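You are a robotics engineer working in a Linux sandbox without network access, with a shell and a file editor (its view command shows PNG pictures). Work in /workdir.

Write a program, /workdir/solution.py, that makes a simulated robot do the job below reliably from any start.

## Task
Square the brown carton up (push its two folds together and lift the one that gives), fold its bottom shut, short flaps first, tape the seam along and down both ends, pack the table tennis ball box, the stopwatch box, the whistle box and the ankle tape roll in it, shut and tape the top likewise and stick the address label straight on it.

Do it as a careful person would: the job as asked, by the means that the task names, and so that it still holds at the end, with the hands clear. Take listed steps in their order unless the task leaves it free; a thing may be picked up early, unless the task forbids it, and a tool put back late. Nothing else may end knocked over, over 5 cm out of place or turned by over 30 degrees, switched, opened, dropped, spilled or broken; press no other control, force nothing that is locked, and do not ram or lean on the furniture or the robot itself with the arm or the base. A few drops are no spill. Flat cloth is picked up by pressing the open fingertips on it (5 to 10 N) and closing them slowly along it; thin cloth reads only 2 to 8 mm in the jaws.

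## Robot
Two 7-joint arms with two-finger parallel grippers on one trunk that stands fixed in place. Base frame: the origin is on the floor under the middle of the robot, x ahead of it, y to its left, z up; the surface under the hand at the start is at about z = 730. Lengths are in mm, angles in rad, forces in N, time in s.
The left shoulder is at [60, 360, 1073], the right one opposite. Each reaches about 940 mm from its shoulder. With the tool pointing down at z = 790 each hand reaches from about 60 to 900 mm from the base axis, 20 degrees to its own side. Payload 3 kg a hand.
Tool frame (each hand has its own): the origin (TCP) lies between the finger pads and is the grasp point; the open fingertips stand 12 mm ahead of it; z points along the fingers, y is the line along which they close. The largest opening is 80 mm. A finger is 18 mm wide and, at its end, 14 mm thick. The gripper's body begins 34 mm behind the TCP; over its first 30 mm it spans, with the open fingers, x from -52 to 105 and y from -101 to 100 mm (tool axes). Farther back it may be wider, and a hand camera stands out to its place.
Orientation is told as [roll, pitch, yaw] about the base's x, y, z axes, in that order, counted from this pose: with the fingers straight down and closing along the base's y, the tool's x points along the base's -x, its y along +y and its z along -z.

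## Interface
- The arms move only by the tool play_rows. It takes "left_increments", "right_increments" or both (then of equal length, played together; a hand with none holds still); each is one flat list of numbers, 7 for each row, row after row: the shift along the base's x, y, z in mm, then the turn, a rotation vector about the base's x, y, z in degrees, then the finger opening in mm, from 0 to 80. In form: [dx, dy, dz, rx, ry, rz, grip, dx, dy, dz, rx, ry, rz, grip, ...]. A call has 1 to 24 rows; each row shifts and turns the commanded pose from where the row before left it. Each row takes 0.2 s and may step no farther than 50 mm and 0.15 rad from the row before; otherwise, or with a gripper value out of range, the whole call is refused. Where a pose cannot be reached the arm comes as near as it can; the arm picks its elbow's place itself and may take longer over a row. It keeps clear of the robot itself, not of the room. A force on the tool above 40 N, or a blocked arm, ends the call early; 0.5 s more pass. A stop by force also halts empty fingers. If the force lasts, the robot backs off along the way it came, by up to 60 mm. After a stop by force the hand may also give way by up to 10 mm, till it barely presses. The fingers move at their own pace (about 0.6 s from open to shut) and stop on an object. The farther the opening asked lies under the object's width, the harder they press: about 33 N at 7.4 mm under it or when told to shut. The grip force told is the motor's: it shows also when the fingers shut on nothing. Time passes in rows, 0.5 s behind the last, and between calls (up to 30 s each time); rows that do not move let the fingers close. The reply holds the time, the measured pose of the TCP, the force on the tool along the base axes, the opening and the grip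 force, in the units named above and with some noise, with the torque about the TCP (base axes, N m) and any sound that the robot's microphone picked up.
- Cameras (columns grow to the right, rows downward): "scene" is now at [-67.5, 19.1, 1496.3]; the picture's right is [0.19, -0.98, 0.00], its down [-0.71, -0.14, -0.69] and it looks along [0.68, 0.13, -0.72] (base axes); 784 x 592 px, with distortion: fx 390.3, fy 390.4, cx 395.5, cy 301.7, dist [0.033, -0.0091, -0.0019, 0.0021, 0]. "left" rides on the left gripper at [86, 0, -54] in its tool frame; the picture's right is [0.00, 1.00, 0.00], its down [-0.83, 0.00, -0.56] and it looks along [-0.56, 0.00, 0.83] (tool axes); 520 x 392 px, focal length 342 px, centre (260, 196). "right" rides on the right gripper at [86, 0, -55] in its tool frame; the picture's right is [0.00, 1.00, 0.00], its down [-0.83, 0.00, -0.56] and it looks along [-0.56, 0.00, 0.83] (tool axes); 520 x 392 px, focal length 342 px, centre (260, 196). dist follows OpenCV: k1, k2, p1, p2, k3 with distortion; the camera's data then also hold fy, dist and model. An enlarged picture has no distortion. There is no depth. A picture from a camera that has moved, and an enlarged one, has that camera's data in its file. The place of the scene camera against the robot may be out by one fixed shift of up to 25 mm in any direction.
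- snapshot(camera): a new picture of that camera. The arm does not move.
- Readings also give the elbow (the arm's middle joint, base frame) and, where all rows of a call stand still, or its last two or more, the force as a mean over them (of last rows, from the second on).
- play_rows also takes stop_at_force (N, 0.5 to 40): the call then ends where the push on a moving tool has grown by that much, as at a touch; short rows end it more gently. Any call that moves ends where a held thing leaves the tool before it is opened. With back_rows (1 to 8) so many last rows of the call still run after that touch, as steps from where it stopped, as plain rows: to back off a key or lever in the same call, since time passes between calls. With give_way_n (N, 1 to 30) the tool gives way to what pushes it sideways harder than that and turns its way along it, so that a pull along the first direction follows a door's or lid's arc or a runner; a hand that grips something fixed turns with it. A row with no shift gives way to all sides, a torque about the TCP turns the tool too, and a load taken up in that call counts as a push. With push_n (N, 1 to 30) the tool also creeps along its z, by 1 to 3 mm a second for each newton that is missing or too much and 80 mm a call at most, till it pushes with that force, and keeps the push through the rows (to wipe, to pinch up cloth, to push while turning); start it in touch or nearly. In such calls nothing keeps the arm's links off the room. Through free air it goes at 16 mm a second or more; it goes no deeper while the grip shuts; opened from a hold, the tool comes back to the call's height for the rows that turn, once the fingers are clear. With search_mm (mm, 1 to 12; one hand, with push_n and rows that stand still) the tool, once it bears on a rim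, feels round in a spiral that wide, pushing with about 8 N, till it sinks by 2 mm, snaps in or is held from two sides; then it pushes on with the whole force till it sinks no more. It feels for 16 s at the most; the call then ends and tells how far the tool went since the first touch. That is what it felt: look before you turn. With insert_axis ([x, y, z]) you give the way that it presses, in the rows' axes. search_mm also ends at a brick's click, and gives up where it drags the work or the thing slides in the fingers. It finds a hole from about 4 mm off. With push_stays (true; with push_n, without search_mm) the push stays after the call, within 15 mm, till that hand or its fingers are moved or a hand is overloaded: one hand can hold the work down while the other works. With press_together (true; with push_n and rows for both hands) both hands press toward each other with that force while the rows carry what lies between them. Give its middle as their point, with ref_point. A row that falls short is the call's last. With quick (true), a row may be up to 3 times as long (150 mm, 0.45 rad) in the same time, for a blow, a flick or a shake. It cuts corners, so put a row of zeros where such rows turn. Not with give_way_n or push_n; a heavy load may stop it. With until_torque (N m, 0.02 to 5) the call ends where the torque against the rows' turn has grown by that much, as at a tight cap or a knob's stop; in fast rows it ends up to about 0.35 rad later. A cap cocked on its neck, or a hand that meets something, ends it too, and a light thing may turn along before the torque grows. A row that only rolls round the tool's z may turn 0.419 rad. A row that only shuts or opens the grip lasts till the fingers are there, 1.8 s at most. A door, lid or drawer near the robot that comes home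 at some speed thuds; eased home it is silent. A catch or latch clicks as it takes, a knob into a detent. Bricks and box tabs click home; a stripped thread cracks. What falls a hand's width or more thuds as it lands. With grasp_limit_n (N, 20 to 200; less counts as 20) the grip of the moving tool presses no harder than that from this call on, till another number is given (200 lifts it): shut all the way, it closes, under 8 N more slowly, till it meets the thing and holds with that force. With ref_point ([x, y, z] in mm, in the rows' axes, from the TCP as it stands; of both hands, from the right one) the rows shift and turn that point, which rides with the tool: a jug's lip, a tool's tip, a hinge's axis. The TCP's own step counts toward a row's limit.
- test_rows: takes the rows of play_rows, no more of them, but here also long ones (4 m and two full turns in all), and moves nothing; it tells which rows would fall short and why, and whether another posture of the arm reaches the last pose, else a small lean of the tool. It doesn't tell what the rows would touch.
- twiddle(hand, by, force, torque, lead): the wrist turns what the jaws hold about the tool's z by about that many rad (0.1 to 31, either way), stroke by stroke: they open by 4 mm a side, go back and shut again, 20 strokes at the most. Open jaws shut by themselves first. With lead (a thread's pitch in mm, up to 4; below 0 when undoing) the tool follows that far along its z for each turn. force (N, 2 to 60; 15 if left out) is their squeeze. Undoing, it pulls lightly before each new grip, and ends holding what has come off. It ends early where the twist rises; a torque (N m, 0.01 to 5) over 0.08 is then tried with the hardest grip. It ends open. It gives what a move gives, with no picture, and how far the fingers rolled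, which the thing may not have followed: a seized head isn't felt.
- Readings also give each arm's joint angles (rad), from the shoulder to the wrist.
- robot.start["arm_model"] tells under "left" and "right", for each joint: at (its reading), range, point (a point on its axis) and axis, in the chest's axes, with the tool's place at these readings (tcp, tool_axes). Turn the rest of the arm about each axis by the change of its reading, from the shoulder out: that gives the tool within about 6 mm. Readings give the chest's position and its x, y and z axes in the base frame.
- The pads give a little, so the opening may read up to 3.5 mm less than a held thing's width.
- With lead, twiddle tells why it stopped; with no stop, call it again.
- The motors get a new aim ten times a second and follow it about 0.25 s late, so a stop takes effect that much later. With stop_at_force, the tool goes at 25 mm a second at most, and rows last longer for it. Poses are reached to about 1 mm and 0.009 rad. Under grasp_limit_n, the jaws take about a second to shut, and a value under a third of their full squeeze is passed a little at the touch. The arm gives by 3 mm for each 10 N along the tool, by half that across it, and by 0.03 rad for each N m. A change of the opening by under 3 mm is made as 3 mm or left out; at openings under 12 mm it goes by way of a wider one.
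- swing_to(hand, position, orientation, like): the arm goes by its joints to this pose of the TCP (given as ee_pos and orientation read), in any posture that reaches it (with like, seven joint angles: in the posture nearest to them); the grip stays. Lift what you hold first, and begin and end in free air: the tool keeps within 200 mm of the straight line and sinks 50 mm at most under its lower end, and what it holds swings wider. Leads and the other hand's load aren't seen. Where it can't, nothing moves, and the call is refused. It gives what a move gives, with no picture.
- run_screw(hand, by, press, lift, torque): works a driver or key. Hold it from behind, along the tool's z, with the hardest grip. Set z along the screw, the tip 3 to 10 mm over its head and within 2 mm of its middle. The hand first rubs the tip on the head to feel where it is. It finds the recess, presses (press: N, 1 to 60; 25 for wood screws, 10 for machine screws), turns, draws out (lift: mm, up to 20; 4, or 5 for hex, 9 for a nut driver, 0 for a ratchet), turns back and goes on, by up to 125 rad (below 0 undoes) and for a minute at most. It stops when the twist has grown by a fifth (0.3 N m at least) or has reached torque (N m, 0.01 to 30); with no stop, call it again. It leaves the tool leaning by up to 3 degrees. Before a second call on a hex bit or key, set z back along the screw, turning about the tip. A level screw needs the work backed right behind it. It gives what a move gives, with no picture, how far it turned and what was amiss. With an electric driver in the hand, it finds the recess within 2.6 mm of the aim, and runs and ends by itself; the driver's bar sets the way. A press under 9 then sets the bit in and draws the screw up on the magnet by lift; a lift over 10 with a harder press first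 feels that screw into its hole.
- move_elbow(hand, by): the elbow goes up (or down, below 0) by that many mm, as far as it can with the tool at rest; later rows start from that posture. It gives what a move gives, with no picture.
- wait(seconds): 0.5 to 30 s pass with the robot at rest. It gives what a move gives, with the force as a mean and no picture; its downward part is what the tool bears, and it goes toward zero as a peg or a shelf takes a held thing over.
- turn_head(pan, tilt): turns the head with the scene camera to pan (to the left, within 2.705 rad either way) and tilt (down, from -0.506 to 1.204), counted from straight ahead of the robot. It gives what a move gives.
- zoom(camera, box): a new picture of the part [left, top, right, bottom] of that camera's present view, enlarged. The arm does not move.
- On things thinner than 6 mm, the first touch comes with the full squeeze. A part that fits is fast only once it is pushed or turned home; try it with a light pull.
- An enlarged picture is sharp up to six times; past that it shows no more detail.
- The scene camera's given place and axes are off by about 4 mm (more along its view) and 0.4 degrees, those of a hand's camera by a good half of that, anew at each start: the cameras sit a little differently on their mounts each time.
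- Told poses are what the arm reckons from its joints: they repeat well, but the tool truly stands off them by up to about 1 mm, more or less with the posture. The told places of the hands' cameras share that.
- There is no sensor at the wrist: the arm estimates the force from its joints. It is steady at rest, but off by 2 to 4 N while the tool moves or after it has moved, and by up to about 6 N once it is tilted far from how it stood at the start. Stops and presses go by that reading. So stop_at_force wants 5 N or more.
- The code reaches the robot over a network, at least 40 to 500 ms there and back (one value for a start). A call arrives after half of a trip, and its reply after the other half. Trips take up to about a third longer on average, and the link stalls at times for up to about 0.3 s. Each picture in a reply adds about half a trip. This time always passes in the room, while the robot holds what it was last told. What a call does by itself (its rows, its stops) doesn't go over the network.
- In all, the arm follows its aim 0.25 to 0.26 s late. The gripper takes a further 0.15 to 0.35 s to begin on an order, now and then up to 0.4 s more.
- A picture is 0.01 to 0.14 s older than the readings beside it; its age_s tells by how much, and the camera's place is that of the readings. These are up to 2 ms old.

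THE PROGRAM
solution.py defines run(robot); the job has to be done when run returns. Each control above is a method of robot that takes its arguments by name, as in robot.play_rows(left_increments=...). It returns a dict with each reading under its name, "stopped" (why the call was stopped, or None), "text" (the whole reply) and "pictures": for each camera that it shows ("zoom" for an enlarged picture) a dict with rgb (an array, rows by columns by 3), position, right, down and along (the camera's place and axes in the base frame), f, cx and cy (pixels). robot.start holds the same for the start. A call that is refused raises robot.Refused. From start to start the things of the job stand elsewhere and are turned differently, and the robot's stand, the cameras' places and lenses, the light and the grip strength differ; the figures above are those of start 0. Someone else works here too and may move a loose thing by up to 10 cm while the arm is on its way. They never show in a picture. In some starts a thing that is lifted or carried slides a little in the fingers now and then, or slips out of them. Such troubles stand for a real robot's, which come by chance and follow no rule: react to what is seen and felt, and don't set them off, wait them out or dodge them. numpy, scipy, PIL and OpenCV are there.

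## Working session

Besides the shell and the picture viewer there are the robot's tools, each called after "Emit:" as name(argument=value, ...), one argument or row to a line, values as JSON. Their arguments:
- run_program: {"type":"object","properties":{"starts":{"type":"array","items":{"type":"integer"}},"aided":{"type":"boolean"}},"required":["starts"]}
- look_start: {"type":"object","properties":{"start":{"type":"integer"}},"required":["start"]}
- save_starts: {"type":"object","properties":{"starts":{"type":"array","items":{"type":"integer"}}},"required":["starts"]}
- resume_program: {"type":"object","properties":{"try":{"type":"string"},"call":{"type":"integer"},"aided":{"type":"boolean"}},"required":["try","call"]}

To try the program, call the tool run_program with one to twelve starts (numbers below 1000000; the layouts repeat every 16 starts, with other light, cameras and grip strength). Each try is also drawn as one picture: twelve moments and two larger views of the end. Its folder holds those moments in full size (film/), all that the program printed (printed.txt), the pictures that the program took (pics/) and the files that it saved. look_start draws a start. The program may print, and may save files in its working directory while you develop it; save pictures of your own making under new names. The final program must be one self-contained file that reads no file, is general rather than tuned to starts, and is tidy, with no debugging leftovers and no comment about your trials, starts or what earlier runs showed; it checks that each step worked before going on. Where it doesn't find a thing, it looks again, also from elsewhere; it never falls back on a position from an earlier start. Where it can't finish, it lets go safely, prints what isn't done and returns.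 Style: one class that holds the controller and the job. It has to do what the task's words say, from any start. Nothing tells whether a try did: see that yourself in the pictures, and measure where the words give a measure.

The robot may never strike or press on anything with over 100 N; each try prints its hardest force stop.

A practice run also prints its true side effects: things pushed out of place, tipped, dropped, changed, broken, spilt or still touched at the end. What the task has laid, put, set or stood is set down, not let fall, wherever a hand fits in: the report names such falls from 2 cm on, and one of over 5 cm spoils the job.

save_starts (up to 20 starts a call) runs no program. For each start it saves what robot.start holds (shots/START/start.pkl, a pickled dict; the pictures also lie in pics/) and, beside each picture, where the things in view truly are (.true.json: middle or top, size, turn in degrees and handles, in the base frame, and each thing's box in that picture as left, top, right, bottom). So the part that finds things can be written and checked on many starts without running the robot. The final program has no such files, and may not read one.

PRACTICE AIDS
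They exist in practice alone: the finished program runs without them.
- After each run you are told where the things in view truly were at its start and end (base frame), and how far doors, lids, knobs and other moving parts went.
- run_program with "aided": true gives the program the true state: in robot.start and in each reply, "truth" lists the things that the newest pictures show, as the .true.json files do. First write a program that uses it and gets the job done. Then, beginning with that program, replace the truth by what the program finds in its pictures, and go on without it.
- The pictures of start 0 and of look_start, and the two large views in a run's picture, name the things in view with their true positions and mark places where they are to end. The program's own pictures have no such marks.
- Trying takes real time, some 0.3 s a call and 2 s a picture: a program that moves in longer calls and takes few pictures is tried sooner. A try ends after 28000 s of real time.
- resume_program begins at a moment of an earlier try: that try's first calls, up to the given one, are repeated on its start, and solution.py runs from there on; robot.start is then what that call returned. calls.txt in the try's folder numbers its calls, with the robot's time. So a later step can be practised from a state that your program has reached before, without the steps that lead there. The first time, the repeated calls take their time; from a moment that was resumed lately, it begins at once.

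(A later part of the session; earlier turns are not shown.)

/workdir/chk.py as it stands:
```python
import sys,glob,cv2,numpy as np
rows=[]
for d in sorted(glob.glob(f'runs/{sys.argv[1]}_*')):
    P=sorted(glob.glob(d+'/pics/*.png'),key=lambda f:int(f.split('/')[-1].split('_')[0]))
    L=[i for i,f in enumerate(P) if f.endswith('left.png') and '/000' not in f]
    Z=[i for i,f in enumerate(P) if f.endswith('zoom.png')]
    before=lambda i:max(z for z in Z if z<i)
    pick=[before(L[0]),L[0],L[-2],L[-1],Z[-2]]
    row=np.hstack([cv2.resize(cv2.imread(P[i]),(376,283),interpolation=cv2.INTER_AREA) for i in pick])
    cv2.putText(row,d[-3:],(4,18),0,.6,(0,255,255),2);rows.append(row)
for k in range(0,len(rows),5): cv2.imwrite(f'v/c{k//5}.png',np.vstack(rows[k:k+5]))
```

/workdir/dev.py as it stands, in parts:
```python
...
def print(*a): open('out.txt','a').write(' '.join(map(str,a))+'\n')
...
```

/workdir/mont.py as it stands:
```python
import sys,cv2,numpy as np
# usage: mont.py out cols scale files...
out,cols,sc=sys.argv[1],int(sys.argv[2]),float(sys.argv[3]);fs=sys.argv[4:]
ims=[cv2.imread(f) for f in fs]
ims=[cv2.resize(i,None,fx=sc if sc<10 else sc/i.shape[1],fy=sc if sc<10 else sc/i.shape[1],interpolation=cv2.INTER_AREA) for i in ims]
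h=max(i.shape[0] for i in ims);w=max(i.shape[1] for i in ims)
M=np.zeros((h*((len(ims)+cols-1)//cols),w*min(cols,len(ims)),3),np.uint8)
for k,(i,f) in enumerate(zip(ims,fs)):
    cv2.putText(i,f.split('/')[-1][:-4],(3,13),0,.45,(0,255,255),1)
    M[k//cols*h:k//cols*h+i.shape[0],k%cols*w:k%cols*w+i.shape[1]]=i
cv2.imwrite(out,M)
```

View /workdir/v/c0.png

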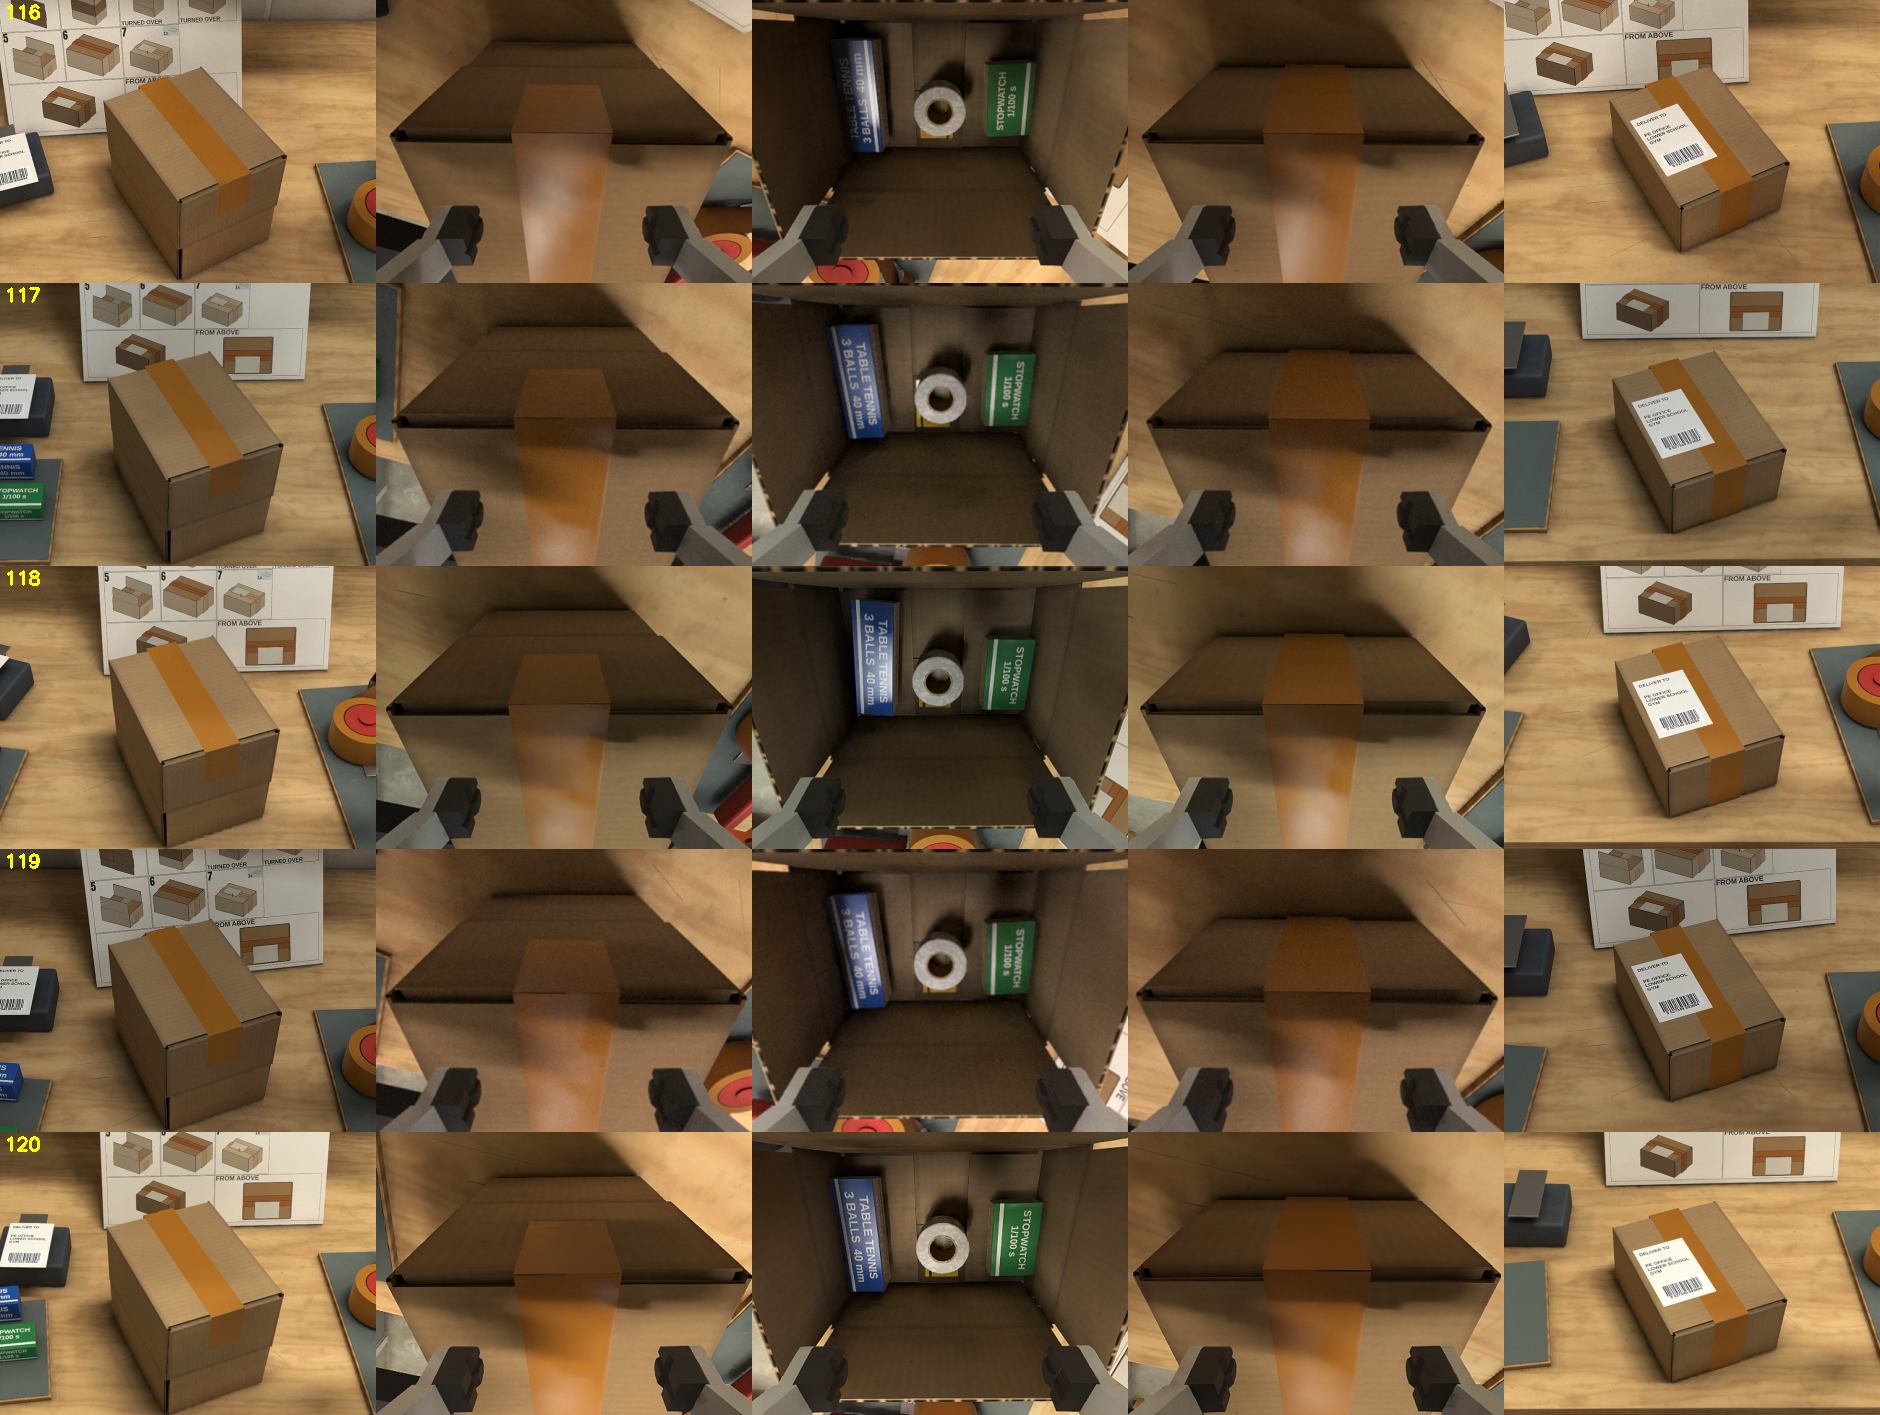

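View /workdir/v/c1.png

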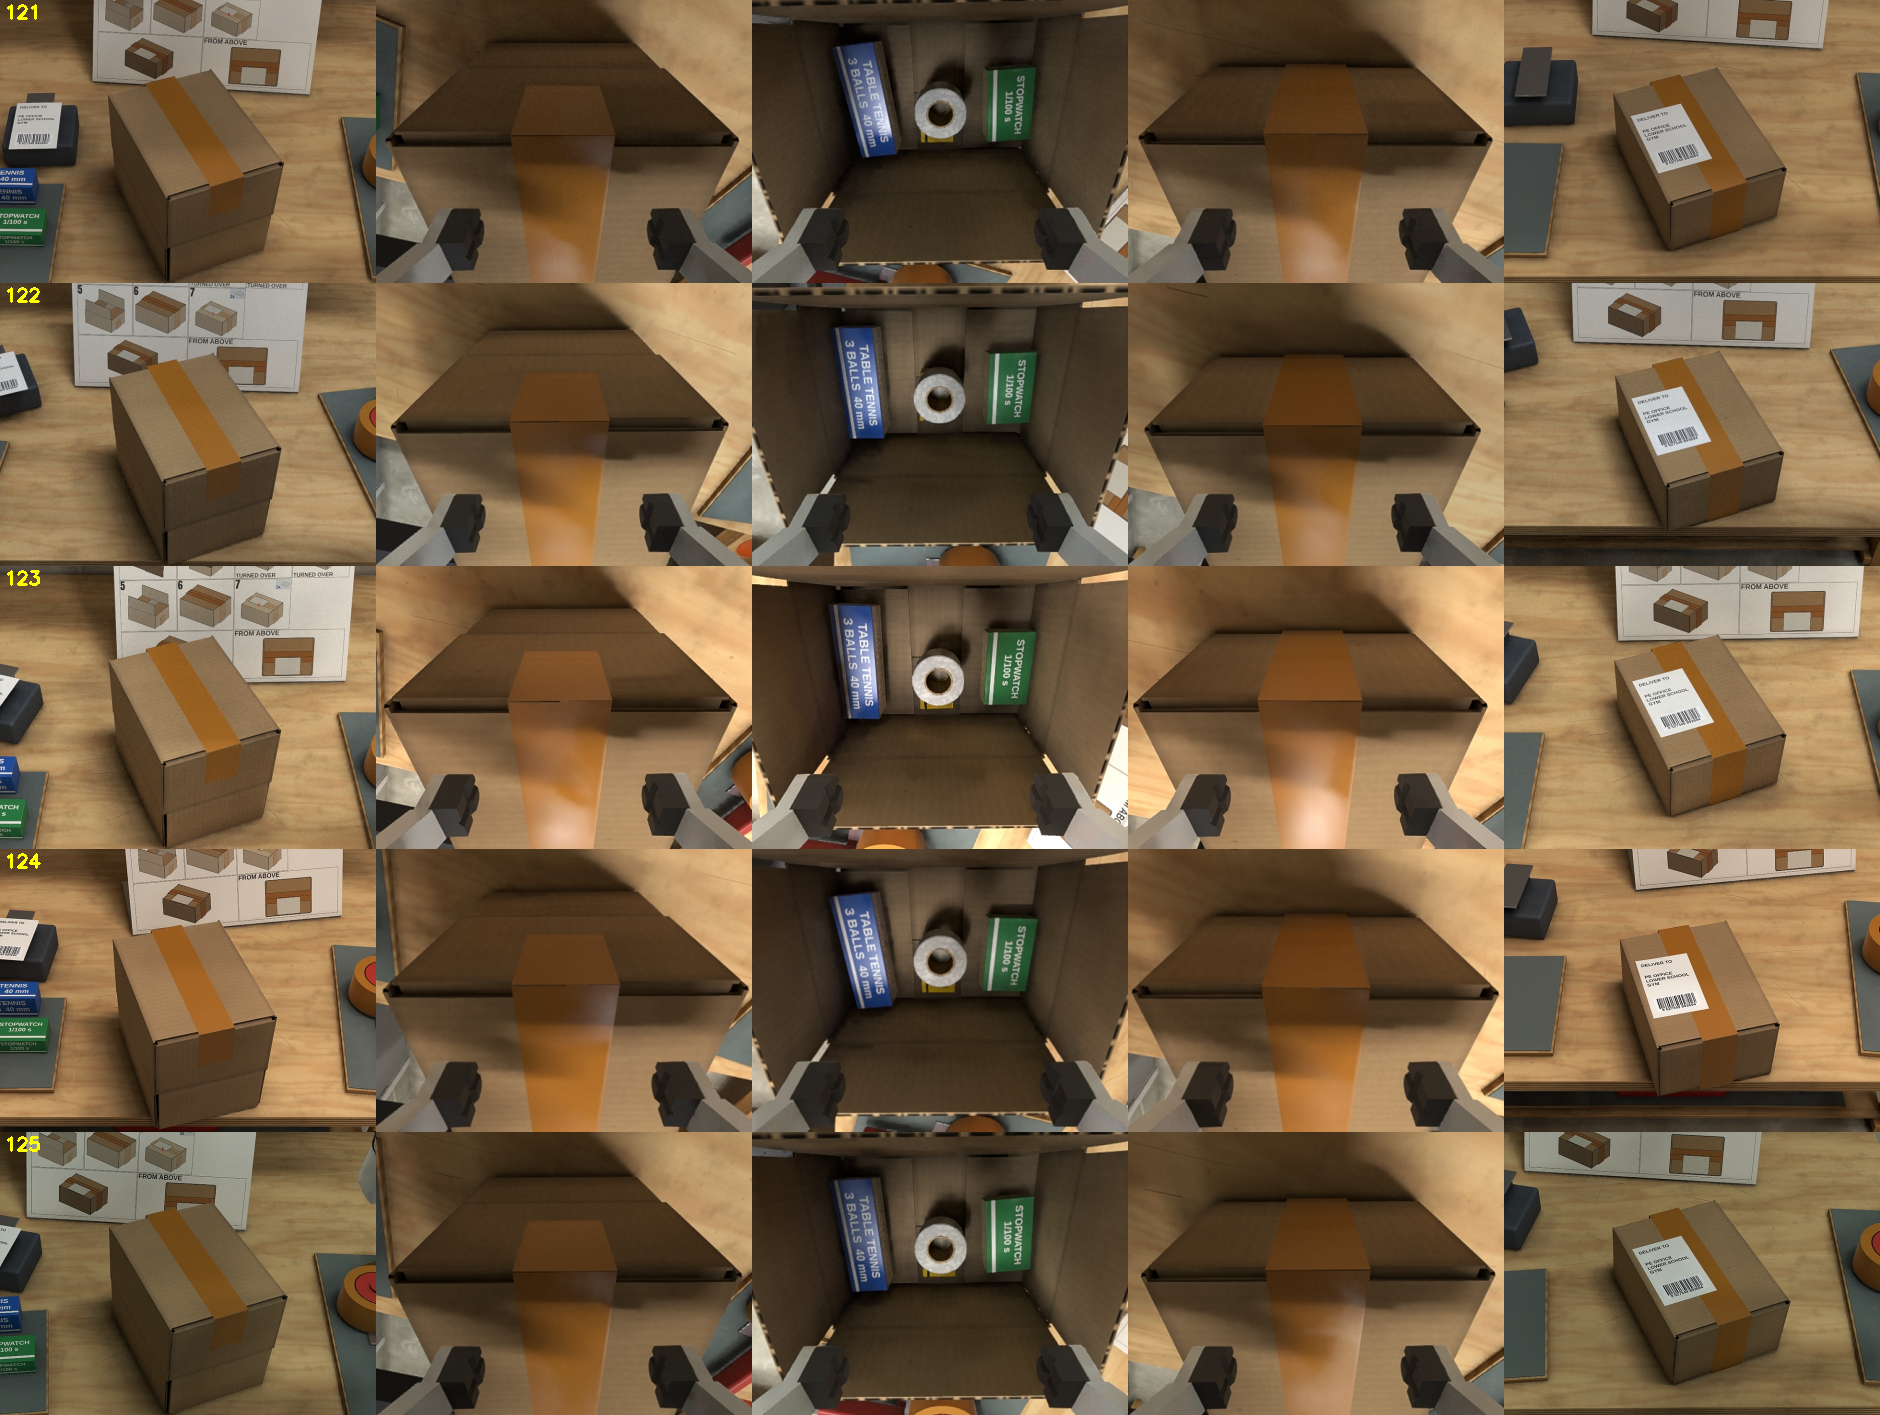

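```bash
cd /workdir && python3 mont.py v/m.png 3 400 $(ls runs/080_start122/pics/*left.png | tail -6)
```

```text
(no output)
```

View /workdir/v/m.png

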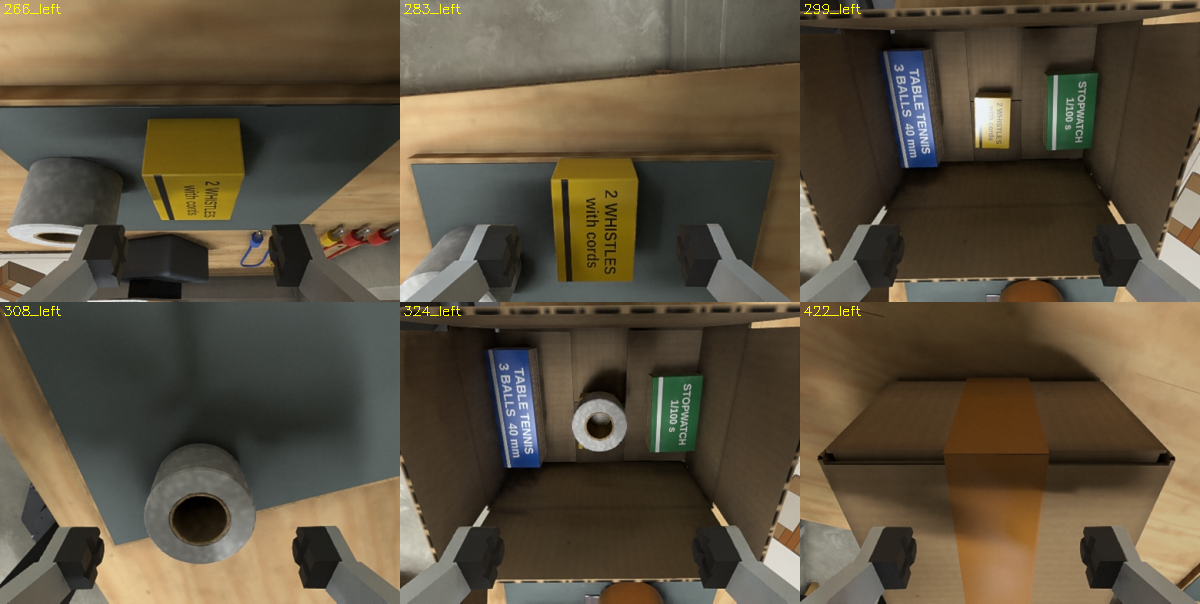

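Emit:
run_program(
  starts=[126,127,128,129,130,131],
)

```text
start 126: the program ran to its end; ended at 927 s after 423 calls; force stops 0; side effects: none; picture: runs/081_start126/film.png
truly, at the start (base frame, mm): brown carton middle [631.0, 143.0, 732.0], turned -82.0 degrees; table tennis ball box middle [587.0, 327.0, 761.0], turned -179.0 degrees; brown carton inside top [586.0, 136.0, 813.0], turned -82.0 degrees; stopwatch box middle [540.0, 406.0, 755.0], turned -179.0 degrees; whistle box middle [650.0, 404.0, 754.0], turned -179.0 degrees; ankle tape roll middle [618.0, 477.0, 759.0], turned -179.0 degrees; address label middle [771.0, 297.0, 805.0], turned -66.0 degrees; gear board middle [585.0, 402.0, 735.0], turned -179.0 degrees; brown carton back wall middle [654.0, -16.0, 741.0], turned to 178.0 degrees (shut 90.0, open 0.0); brown carton back top flap middle [744.0, -2.0, 741.0], turned to 0.0 degrees (shut 90.0, open 0.0); brown carton back bottom flap middle [563.0, -29.0, 741.0], turned to 0.0 degrees (shut 90.0, open 0.0); brown carton right bottom flap middle [571.0, -58.0, 735.0], turned to -0.0 degrees (shut 90.0, open 0.0); brown carton front top flap middle [721.0, 156.0, 732.0], turned to 0.0 degrees (shut 90.0, open 0.0); brown carton left wall middle [626.0, 172.0, 738.0], turned to 2.0 degrees (shut 90.0, open 0.0); brown carton left top flap middle [713.0, 185.0, 738.0], turned to 0.0 degrees (shut 90.0, open 0.0); brown carton front bottom flap middle [540.0, 129.0, 732.0], turned to 0.0 degrees (shut 90.0, open 0.0)
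truly, at the end (base frame, mm): brown carton middle [549.0, 48.0, 782.0], turned 21.0 degrees; address label middle [565.0, 6.0, 835.0], turned -69.0 degrees; gear board middle [585.0, 402.0, 735.0], turned -179.0 degrees; brown carton left top flap middle [512.0, -54.0, 829.0], turned to 90.0 degrees (shut 90.0, open 0.0); brown carton back top flap middle [593.0, -67.0, 833.0], turned to 90.2 degrees (shut 90.0, open 0.0); red tape gun middle [667.0, -362.0, 769.0], turned -8.0 degrees; brown carton left wall middle [474.0, -69.0, 782.0], turned to 90.1 degrees (shut 90.0, open 0.0); brown carton back wall middle [608.0, -105.0, 782.0], turned to 89.9 degrees (shut 90.0, open 0.0); tape gun board middle [670.0, -369.0, 735.0], turned -99.0 degrees; brown carton front top flap middle [564.0, 10.0, 833.0], turned to 90.2 degrees (shut 90.0, open 0.0); brown carton left bottom flap middle [512.0, -54.0, 735.0], turned to 89.7 degrees (shut 90.0, open 0.0)
truly, parts that move: brown carton back wall turns from 90 (shut) to 0 (open) degrees: 178 at the start, 45 to 178 on the way, 89.9 at the end; brown carton back top flap turns from 90 (shut) to 0 (open) degrees: 0 at the start, -10 to 90.3 on the way, 90.2 at the end; brown carton back bottom flap turns from 90 (shut) to 0 (open) degrees: 0 at the start, -4.6 to 90.3 on the way, 90 at the end; brown carton right bottom flap turns from 90 (shut) to 0 (open) degrees: -0 at the start, -0 to 121 on the way, 89.7 at the end; brown carton front top flap turns from 90 (shut) to 0 (open) degrees: 0 at the start, -3.2 to 90.3 on the way, 90.2 at the end; brown carton left wall turns from 90 (shut) to 0 (open) degrees: 2 at the start, 2 to 135 on the way, 90.1 at the end; brown carton left top flap turns from 90 (shut) to 0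 (open) degrees: 0 at the start, -1.1 to 116.2 on the way, 90 at the end; brown carton front bottom flap turns from 90 (shut) to 0 (open) degrees: 0 at the start, -1.1 to 90.3 on the way, 90 at the end
Could not pack the stopwatch box: stopped in row 5 (left hand): the held thing left the tool; the commanded pose is now the measured one
The carton is packed, taped and labelled.

start 127: the program ran to its end; ended at 859 s after 456 calls; force stops 0; side effects: none; picture: runs/081_start127/film.png
truly, at the start (base frame, mm): table tennis ball box middle [465.0, 287.0, 761.0], turned -90.0 degrees; brown carton inside top [414.0, 55.0, 813.0], turned -90.0 degrees; stopwatch box middle [385.0, 242.0, 755.0], turned -90.0 degrees; whistle box middle [390.0, 352.0, 754.0], turned -90.0 degrees; ankle tape roll middle [316.0, 322.0, 759.0], turned -90.0 degrees; address label middle [608.0, 295.0, 805.0], turned -75.0 degrees; brown carton left wall middle [458.0, 86.0, 738.0], turned to 2.0 degrees (shut 90.0, open 0.0); brown carton left top flap middle [546.0, 85.0, 738.0], turned to 0.0 degrees (shut 90.0, open 0.0); brown carton front top flap middle [550.0, 55.0, 732.0], turned to 0.0 degrees (shut 90.0, open 0.0); blue plug middle [563.0, 454.0, 737.0], turned 90.0 degrees; blue plug middle [563.0, 486.0, 737.0], turned 90.0 degrees; brown carton left bottom flap middle [371.0, 86.0, 738.0], turned to 0.0 degrees (shut 90.0, open 0.0); brown carton back wall middle [458.0, -104.0, 741.0], turned to 178.0 degrees (shut 90.0, open 0.0); brown carton front bottom flap middle [367.0, 56.0, 732.0], turned to 0.0 degrees (shut 90.0, open 0.0); yellow plug middle [563.0, 514.0, 737.0], turned 90.0 degrees; brown carton back top flap middle [549.0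, -105.0, 741.0], turned to 0.0 degrees (shut 90.0, open 0.0)
truly, at the end (base frame, mm): brown carton middle [516.0, 45.0, 782.0], turned 26.0 degrees; table tennis ball box middle [474.0, -70.0, 758.0], turned -63.0 degrees; address label middle [534.0, 6.0, 836.0], turned -64.0 degrees; red tape gun middle [472.0, -318.0, 769.0], turned 1.0 degrees; tape gun board middle [476.0, -322.0, 735.0], turned -89.0 degrees; gear board middle [388.0, 309.0, 735.0], turned -89.0 degrees; brown carton left top flap middle [488.0, -60.0, 829.0], turned to 90.0 degrees (shut 90.0, open 0.0); label feeder middle [633.0, 302.0, 767.0], turned -75.0 degrees; brown carton back top flap middle [570.0, -65.0, 833.0], turned to 90.2 degrees (shut 90.0, open 0.0); blue plug middle [563.0, 454.0, 737.0], turned 90.0 degrees; brown carton left wall middle [452.0, -78.0, 782.0], turned to 90.1 degrees (shut 90.0, open 0.0); blue plug middle [563.0, 486.0, 737.0], turned 90.0 degrees; brown carton back wall middle [588.0, -102.0, 782.0], turned to 89.9 degrees (shut 90.0, open 0.0); yellow plug middle [563.0, 514.0, 737.0], turned 90.0 degrees; brown carton front top flap middle [534.0, 9.0, 833.0], turned to 90.2 degrees (shut 90.0, open 0.0); yellow plug middle [563.0, 546.0, 737.0], turned 90.0 degrees
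truly, parts that move: brown carton left wall turns from 90 (shut) to 0 (open) degrees: 2 at the start, 2 to 135 on the way, 90.1 at the end; brown carton left top flap turns from 90 (shut) to 0 (open) degrees: 0 at the start, -1.5 to 116 on the way, 90 at the end; brown carton front top flap turns from 90 (shut) to 0 (open) degrees: 0 at the start, -2.8 to 90.3 on the way, 90.2 at the end; brown carton left bottom flap turns from 90 (shut) to 0 (open) degrees: 0 at the start, 0 to 121.6 on the way, 89.7 at the end; brown carton back wall turns from 90 (shut) to 0 (open) degrees: 178 at the start, 45 to 178 on the way, 89.9 at the end; brown carton front bottom flap turns from 90 (shut) to 0 (open) degrees: 0 at the start, -1.5 to 90.3 on the way, 90 at the end; brown carton back top flap turns from 90 (shut) to 0 (open) degrees: 0 at the start, -9.8 to 90.3 on the way, 90.2 at the end; brown carton back bottom flap turns from 90 (shut) to 0 (open) degrees: 0 at the start, -4.1 to 90.3 on the way, 90 at the end
The carton is packed, taped and labelled.

start 128: the program ran to its end; ended at 804 s after 410 calls; force stops 0; side effects: none; picture: runs/081_start128/film.png
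truly, at the start (base frame, mm): brown carton middle [569.0, 22.0, 732.0], turned -92.0 degrees; table tennis ball box middle [531.0, 422.0, 761.0], turned 3.0 degrees; brown carton inside top [525.0, 24.0, 813.0], turned -92.0 degrees; stopwatch box middle [580.0, 344.0, 755.0], turned 3.0 degrees; whistle box middle [470.0, 344.0, 754.0], turned 3.0 degrees; ankle tape roll middle [504.0, 271.0, 759.0], turned 3.0 degrees; address label middle [732.0, 255.0, 805.0], turned -88.0 degrees; brown carton left wall middle [570.0, 53.0, 738.0], turned to 2.0 degrees (shut 90.0, open 0.0); brown carton left bottom flap middle [483.0, 55.0, 738.0], turned to 0.0 degrees (shut 90.0, open 0.0); brown carton front bottom flap middle [478.0, 25.0, 732.0], turned to 0.0 degrees (shut 90.0, open 0.0); brown carton back wall middle [564.0, -137.0, 741.0], turned to 178.0 degrees (shut 90.0, open 0.0); brown carton back bottom flap middle [473.0, -134.0, 741.0], turned to 0.0 degrees (shut 90.0, open 0.0); brown carton left top flap middle [658.0, 50.0, 738.0], turned to 0.0 degrees (shut 90.0, open 0.0); brown carton front top flap middle [661.0, 19.0, 732.0], turned to 0.0 degrees (shut 90.0, open 0.0); gear board middle [535.0, 347.0, 735.0], turned 3.0 degrees; brown carton back top flap middle [655.0, -140.0, 741.0], turned to 0.0 degrees (shut 90.0, open 0.0)
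truly, at the end (base frame, mm): brown carton middle [550.0, 50.0, 782.0], turned 22.0 degrees; address label middle [564.0, 8.0, 836.0], turned -69.0 degrees; gear board middle [535.0, 347.0, 735.0], turned 3.0 degrees; red tape gun middle [609.0, -353.0, 769.0], turned 3.0 degrees; brown carton left top flap middle [514.0, -53.0, 829.0], turned to 90.0 degrees (shut 90.0, open 0.0); tape gun board middle [614.0, -357.0, 735.0], turned -87.0 degrees; brown carton back top flap middle [595.0, -65.0, 833.0], turned to 90.2 degrees (shut 90.0, open 0.0); brown carton left wall middle [476.0, -68.0, 782.0], turned to 90.1 degrees (shut 90.0, open 0.0); brown carton back wall middle [610.0, -103.0, 782.0], turned to 89.9 degrees (shut 90.0, open 0.0); brown carton front top flap middle [565.0, 12.0, 833.0], turned to 90.3 degrees (shut 90.0, open 0.0); blue plug middle [713.0, 404.0, 737.0], turned 90.0 degrees; brown carton left bottom flap middle [514.0, -53.0, 735.0], turned to 89.7 degrees (shut 90.0, open 0.0); blue plug middle [713.0, 436.0, 737.0], turned 90.0 degrees
truly, parts that move: brown carton left wall turns from 90 (shut) to 0 (open) degrees: 2 at the start, 2 to 135 on the way, 90.1 at the end; brown carton left bottom flap turns from 90 (shut) to 0 (open) degrees: 0 at the start, 0 to 122.4 on the way, 89.7 at the end; brown carton front bottom flap turns from 90 (shut) to 0 (open) degrees: 0 at the start, -0.7 to 90.3 on the way, 90 at the end; brown carton back wall turns from 90 (shut) to 0 (open) degrees: 178 at the start, 45 to 178 on the way, 89.9 at the end; brown carton back bottom flap turns from 90 (shut) to 0 (open) degrees: 0 at the start, -4.8 to 90.3 on the way, 90 at the end; brown carton left top flap turns from 90 (shut) to 0 (open)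 degrees: 0 at the start, -0.7 to 117.2 on the way, 90 at the end; brown carton front top flap turns from 90 (shut) to 0 (open) degrees: 0 at the start, -2.6 to 90.3 on the way, 90.3 at the end; brown carton back top flap turns from 90 (shut) to 0 (open) degrees: 0 at the start, -10.2 to 90.3 on the way, 90.2 at the end
The carton is packed, taped and labelled.

start 129: the program ran to its end; ended at 896 s after 400 calls; force stops 0; side effects: none; picture: runs/081_start129/film.png
truly, at the start (base frame, mm): brown carton middle [658.0, 55.0, 732.0], turned -90.0 degrees; table tennis ball box middle [514.0, 315.0, 761.0], turned 95.0 degrees; brown carton inside top [613.0, 55.0, 813.0], turned -90.0 degrees; stopwatch box middle [590.0, 366.0, 755.0], turned 95.0 degrees; whistle box middle [595.0, 256.0, 754.0], turned 95.0 degrees; ankle tape roll middle [666.0, 293.0, 759.0], turned 95.0 degrees; address label middle [797.0, 295.0, 805.0], turned -90.0 degrees; gear board middle [589.0, 321.0, 735.0], turned 95.0 degrees; brown carton back bottom flap middle [567.0, -105.0, 741.0], turned to 0.0 degrees (shut 90.0, open 0.0); brown carton right bottom flap middle [571.0, -135.0, 735.0], turned to -0.0 degrees (shut 90.0, open 0.0); blue plug middle [763.0, 454.0, 737.0], turned 90.0 degrees; brown carton front bottom flap middle [567.0, 55.0, 732.0], turned to 0.0 degrees (shut 90.0, open 0.0); brown carton back wall middle [658.0, -105.0, 741.0], turned to 178.0 degrees (shut 90.0, open 0.0); blue plug middle [763.0, 486.0, 737.0], turned 90.0 degrees; brown carton left bottom flap middle [571.0, 85.0, 738.0], turned to 0.0 degrees (shut 90.0, open 0.0); yellow plug middle [763.0, 514.0, 737.0], turned 90.0 degrees
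truly, at the end (base frame, mm): brown carton middle [550.0, 50.0, 782.0], turned 21.0 degrees; address label middle [567.0, 7.0, 835.0], turned -69.0 degrees; gear board middle [589.0, 321.0, 735.0], turned 95.0 degrees; brown carton left top flap middle [514.0, -52.0, 829.0], turned to 90.0 degrees (shut 90.0, open 0.0); brown carton back top flap middle [595.0, -65.0, 833.0], turned to 90.2 degrees (shut 90.0, open 0.0); red tape gun middle [663.0, -334.0, 769.0], turned 0.0 degrees; brown carton left wall middle [476.0, -67.0, 782.0], turned to 90.0 degrees (shut 90.0, open 0.0); brown carton back wall middle [609.0, -103.0, 782.0], turned to 90.0 degrees (shut 90.0, open 0.0); tape gun board middle [668.0, -340.0, 735.0], turned -90.0 degrees; brown carton front top flap middle [565.0, 12.0, 833.0], turned to 90.3 degrees (shut 90.0, open 0.0); brown carton left bottom flap middle [514.0, -52.0, 735.0], turned to 89.7 degrees (shut 90.0, open 0.0)
truly, parts that move: brown carton back bottom flap turns from 90 (shut) to 0 (open) degrees: 0 at the start, -3.6 to 90.3 on the way, 90 at the end; brown carton right bottom flap turns from 90 (shut) to 0 (open) degrees: -0 at the start, -0 to 123 on the way, 89.7 at the end; brown carton front bottom flap turns from 90 (shut) to 0 (open) degrees: 0 at the start, -1.5 to 90.3 on the way, 90 at the end; brown carton back wall turns from 90 (shut) to 0 (open) degrees: 178 at the start, 45 to 178 on the way, 90 at the end; brown carton left bottom flap turns from 90 (shut) to 0 (open) degrees: 0 at the start, 0 to 122.1 on the way, 89.7 at the end; brown carton left wall turns from 90 (shut) to 0 (open) degrees: 2 at the start, 2 to 135 on the way, 90 at the end; brown carton back top flap turns from 90 (shut) to 0 (open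) degrees: 0 at the start, -9.7 to 90.3 on the way, 90.2 at the end; brown carton left top flap turns from 90 (shut) to 0 (open) degrees: 0 at the start, -1.5 to 116.6 on the way, 90 at the end
The carton is packed, taped and labelled.

start 130: the program ran to its end; ended at 870 s after 448 calls; force stops 0; side effects: none; picture: runs/081_start130/film.png
truly, at the start (base frame, mm): brown carton middle [566.0, -69.0, 732.0], turned 17.0 degrees; table tennis ball box middle [550.0, 274.0, 761.0], turned -175.0 degrees; brown carton inside top [579.0, -111.0, 813.0], turned 17.0 degrees; stopwatch box middle [498.0, 350.0, 755.0], turned -175.0 degrees; whistle box middle [608.0, 355.0, 754.0], turned -175.0 degrees; ankle tape roll middle [571.0, 426.0, 759.0], turned -175.0 degrees; address label middle [735.0, 213.0, 805.0], turned -68.0 degrees; brown carton back bottom flap middle [746.0, -109.0, 741.0], turned to 0.0 degrees (shut 90.0, open 0.0); brown carton front bottom flap middle [593.0, -156.0, 732.0], turned to 0.0 degrees (shut 90.0, open 0.0); brown carton left bottom flap middle [563.0, -161.0, 738.0], turned to 0.0 degrees (shut 90.0, open 0.0); brown carton back wall middle [719.0, -21.0, 741.0], turned to 178.0 degrees (shut 90.0, open 0.0); brown carton left wall middle [537.0, -78.0, 738.0], turned to 2.0 degrees (shut 90.0, open 0.0); red tape gun middle [617.0, -356.0, 769.0], turned -8.0 degrees; gear board middle [543.0, 349.0, 735.0], turned -175.0 degrees; brown carton back top flap middle [692.0, 66.0, 741.0], turned to 0.0 degrees (shut 90.0, open 0.0); brown carton front top flap middle [539.0, 19.0, 732.0], turned to 0.0 degrees (shut 90.0, open 0.0)
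truly, at the end (base frame, mm): brown carton middle [555.0, 50.0, 782.0], turned 21.0 degrees; address label middle [564.0, 6.0, 835.0], turned -69.0 degrees; gear board middle [543.0, 349.0, 735.0], turned -175.0 degrees; red tape gun middle [619.0, -356.0, 769.0], turned -8.0 degrees; brown carton left top flap middle [518.0, -52.0, 829.0], turned to 89.9 degrees (shut 90.0, open 0.0); tape gun board middle [623.0, -362.0, 735.0], turned -98.0 degrees; brown carton back top flap middle [598.0, -66.0, 833.0], turned to 90.2 degrees (shut 90.0, open 0.0); brown carton left wall middle [479.0, -67.0, 782.0], turned to 90.2 degrees (shut 90.0, open 0.0); brown carton back wall middle [613.0, -104.0, 782.0], turned to 89.8 degrees (shut 90.0, open 0.0); brown carton front top flap middle [570.0, 12.0, 833.0], turned to 90.2 degrees (shut 90.0, open 0.0); blue plug middle [713.0, 404.0, 737.0], turned 90.0 degrees; brown carton left bottom flap middle [518.0, -52.0, 735.0], turned to 89.7 degrees (shut 90.0, open 0.0); blue plug middle [713.0, 436.0, 737.0], turned 90.0 degrees
truly, parts that move: brown carton back bottom flap turns from 90 (shut) to 0 (open) degrees: 0 at the start, -4.6 to 90.3 on the way, 90 at the end; brown carton front bottom flap turns from 90 (shut) to 0 (open) degrees: 0 at the start, -1.5 to 90.3 on the way, 90 at the end; brown carton left bottom flap turns from 90 (shut) to 0 (open) degrees: 0 at the start, 0 to 123 on the way, 89.7 at the end; brown carton back wall turns from 90 (shut) to 0 (open) degrees: 178 at the start, 45 to 178 on the way, 89.8 at the end; brown carton left wall turns from 90 (shut) to 0 (open) degrees: 2 at the start, 2 to 135 on the way, 90.2 at the end; brown carton back top flap turns from 90 (shut) to 0 (open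) degrees: 0 at the start, -9.6 to 90.3 on the way, 90.2 at the end; brown carton front top flap turns from 90 (shut) to 0 (open) degrees: 0 at the start, -3.1 to 90.3 on the way, 90.2 at the end; brown carton left top flap turns from 90 (shut) to 0 (open) degrees: 0 at the start, -1.3 to 116.2 on the way, 89.9 at the end
The carton is packed, taped and labelled.

start 131: the program ran to its end; ended at 786 s after 403 calls; force stops 0; side effects: none; picture: runs/081_start131/film.png
truly, at the start (base frame, mm): brown carton middle [573.0, 62.0, 732.0], turned -75.0 degrees; table tennis ball box middle [614.0, 326.0, 761.0], turned -86.0 degrees; brown carton inside top [530.0, 51.0, 813.0], turned -75.0 degrees; stopwatch box middle [537.0, 276.0, 755.0], turned -86.0 degrees; whistle box middle [535.0, 386.0, 754.0], turned -86.0 degrees; ankle tape roll middle [463.0, 352.0, 759.0], turned -86.0 degrees; address label middle [736.0, 272.0, 805.0], turned -108.0 degrees; brown carton front bottom flap middle [485.0, 39.0, 732.0], turned to 0.0 degrees (shut 90.0, open 0.0); brown carton back bottom flap middle [525.0, -116.0, 741.0], turned to 0.0 degrees (shut 90.0, open 0.0); brown carton left bottom flap middle [481.0, 69.0, 738.0], turned to 0.0 degrees (shut 90.0, open 0.0); brown carton back wall middle [614.0, -92.0, 741.0], turned to 178.0 degrees (shut 90.0, open 0.0); brown carton left wall middle [565.0, 91.0, 738.0], turned to 2.0 degrees (shut 90.0, open 0.0); brown carton right bottom flap middle [537.0, -144.0, 735.0], turned to -0.0 degrees (shut 90.0, open 0.0); brown carton left top flap middle [650.0, 114.0, 738.0], turned to 0.0 degrees (shut 90.0, open 0.0); brown carton front top flap middle [661.0, 86.0, 732.0], turned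 to 0.0 degrees (shut 90.0, open 0.0); brown carton back top flap middle [702.0, -69.0, 741.0], turned to 0.0 degrees (shut 90.0, open 0.0)
truly, at the end (base frame, mm): brown carton middle [551.0, 52.0, 782.0], turned 21.0 degrees; address label middle [568.0, 9.0, 835.0], turned -70.0 degrees; gear board middle [539.0, 322.0, 735.0], turned -86.0 degrees; red tape gun middle [619.0, -359.0, 769.0], turned 3.0 degrees; brown carton left top flap middle [514.0, -50.0, 829.0], turned to 89.9 degrees (shut 90.0, open 0.0); tape gun board middle [622.0, -364.0, 735.0], turned -87.0 degrees; brown carton back top flap middle [595.0, -63.0, 833.0], turned to 90.2 degrees (shut 90.0, open 0.0); brown carton left wall middle [476.0, -65.0, 782.0], turned to 90.0 degrees (shut 90.0, open 0.0); brown carton back wall middle [610.0, -101.0, 782.0], turned to 90.0 degrees (shut 90.0, open 0.0); brown carton front top flap middle [566.0, 14.0, 833.0], turned to 90.2 degrees (shut 90.0, open 0.0); brown carton left bottom flap middle [514.0, -50.0, 735.0], turned to 89.7 degrees (shut 90.0, open 0.0)
truly, parts that move: brown carton front bottom flap turns from 90 (shut) to 0 (open) degrees: 0 at the start, -0.7 to 90.3 on the way, 90 at the end; brown carton back bottom flap turns from 90 (shut) to 0 (open) degrees: 0 at the start, -4.6 to 90.3 on the way, 90 at the end; brown carton left bottom flap turns from 90 (shut) to 0 (open) degrees: 0 at the start, 0 to 123.8 on the way, 89.7 at the end; brown carton back wall turns from 90 (shut) to 0 (open) degrees: 178 at the start, 45 to 178 on the way, 90 at the end; brown carton left wall turns from 90 (shut) to 0 (open) degrees: 2 at the start, 2 to 135 on the way, 90 at the end; brown carton right bottom flap turns from 90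 (shut) to 0 (open) degrees: -0 at the start, -0 to 122.2 on the way, 89.7 at the end; brown carton left top flap turns from 90 (shut) to 0 (open) degrees: 0 at the start, -1.2 to 116.4 on the way, 89.9 at the end; brown carton front top flap turns from 90 (shut) to 0 (open) degrees: 0 at the start, -2.5 to 90.3 on the way, 90.2 at the end
The carton is packed, taped and labelled.
```

```bash
cd /workdir && sed -i 's/range(0,len(rows),5)/range(0,len(rows),6)/; s/k\/\/5/k\/\/6/; s/k:k+5/k:k+6/' chk.py && python3 chk.py 081; cmp job.py solution.py && echo same; awk 'length>120' solution.py; grep -n -i -E "truth|open\(|pickle|imwrite|debug|todo|\btry [0-9]|start [0-9]" solution.py; grep -n "#" solution.py | cut -c1-150; python3 - <<'E'
import ast,re
s=open('solution.py').read();t=ast.parse(s)
names=[n.name for n in ast.walk(t) if isinstance(n,(ast.FunctionDef,ast.ClassDef))]+[x.id for n in t.body if isinstance(n,ast.Assign) for x in n.targets]
print('unused',[n for n in names if len(re.findall(r'\b'+n+r'\b',s))<2])
E
```

```text
same
33:WRIST_RANGE = (335.0, 750.0)  # Nearer to the shoulder or farther from it, the wrist has the elbow almost at a stop.
34:ELBOW_LIMIT = 365.0  # Farther out, the left elbow is raised to keep it off the wall.
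36:# The hand only fits into the middle of the carton, so it leans to set a good down off the middle, with
37:# the TCP at the given height, and shoves it on with the back of a finger (first lean, last lean, height).
66:# Geometry
146:# Shapes of the things, as blocks (pose, size) and as short lines along their edges
182:# How the gun can lie, how it is grasped then, and from what pose over its place it falls toward lying flat.
259:# Pictures
523:    # Moving
673:    # Looking
833:    # Setting the carton up
993:    # Folding
1059:    # Taping
1189:    # Turning over
1220:    # Packing
1358:        self.aim["left"] = self.tool("left")  # The hand is free here, so this takes out its sag.
1375:    # Labelling
1402:            with suppress(Slipped):  # The fingers only shut fully as the label straightens, which can feel like a slip.
1415:            if "address label" not in self.lifted:  # Once off the feeder, it clings to a finger.
1451:    # The job
unused ['__init__']
```

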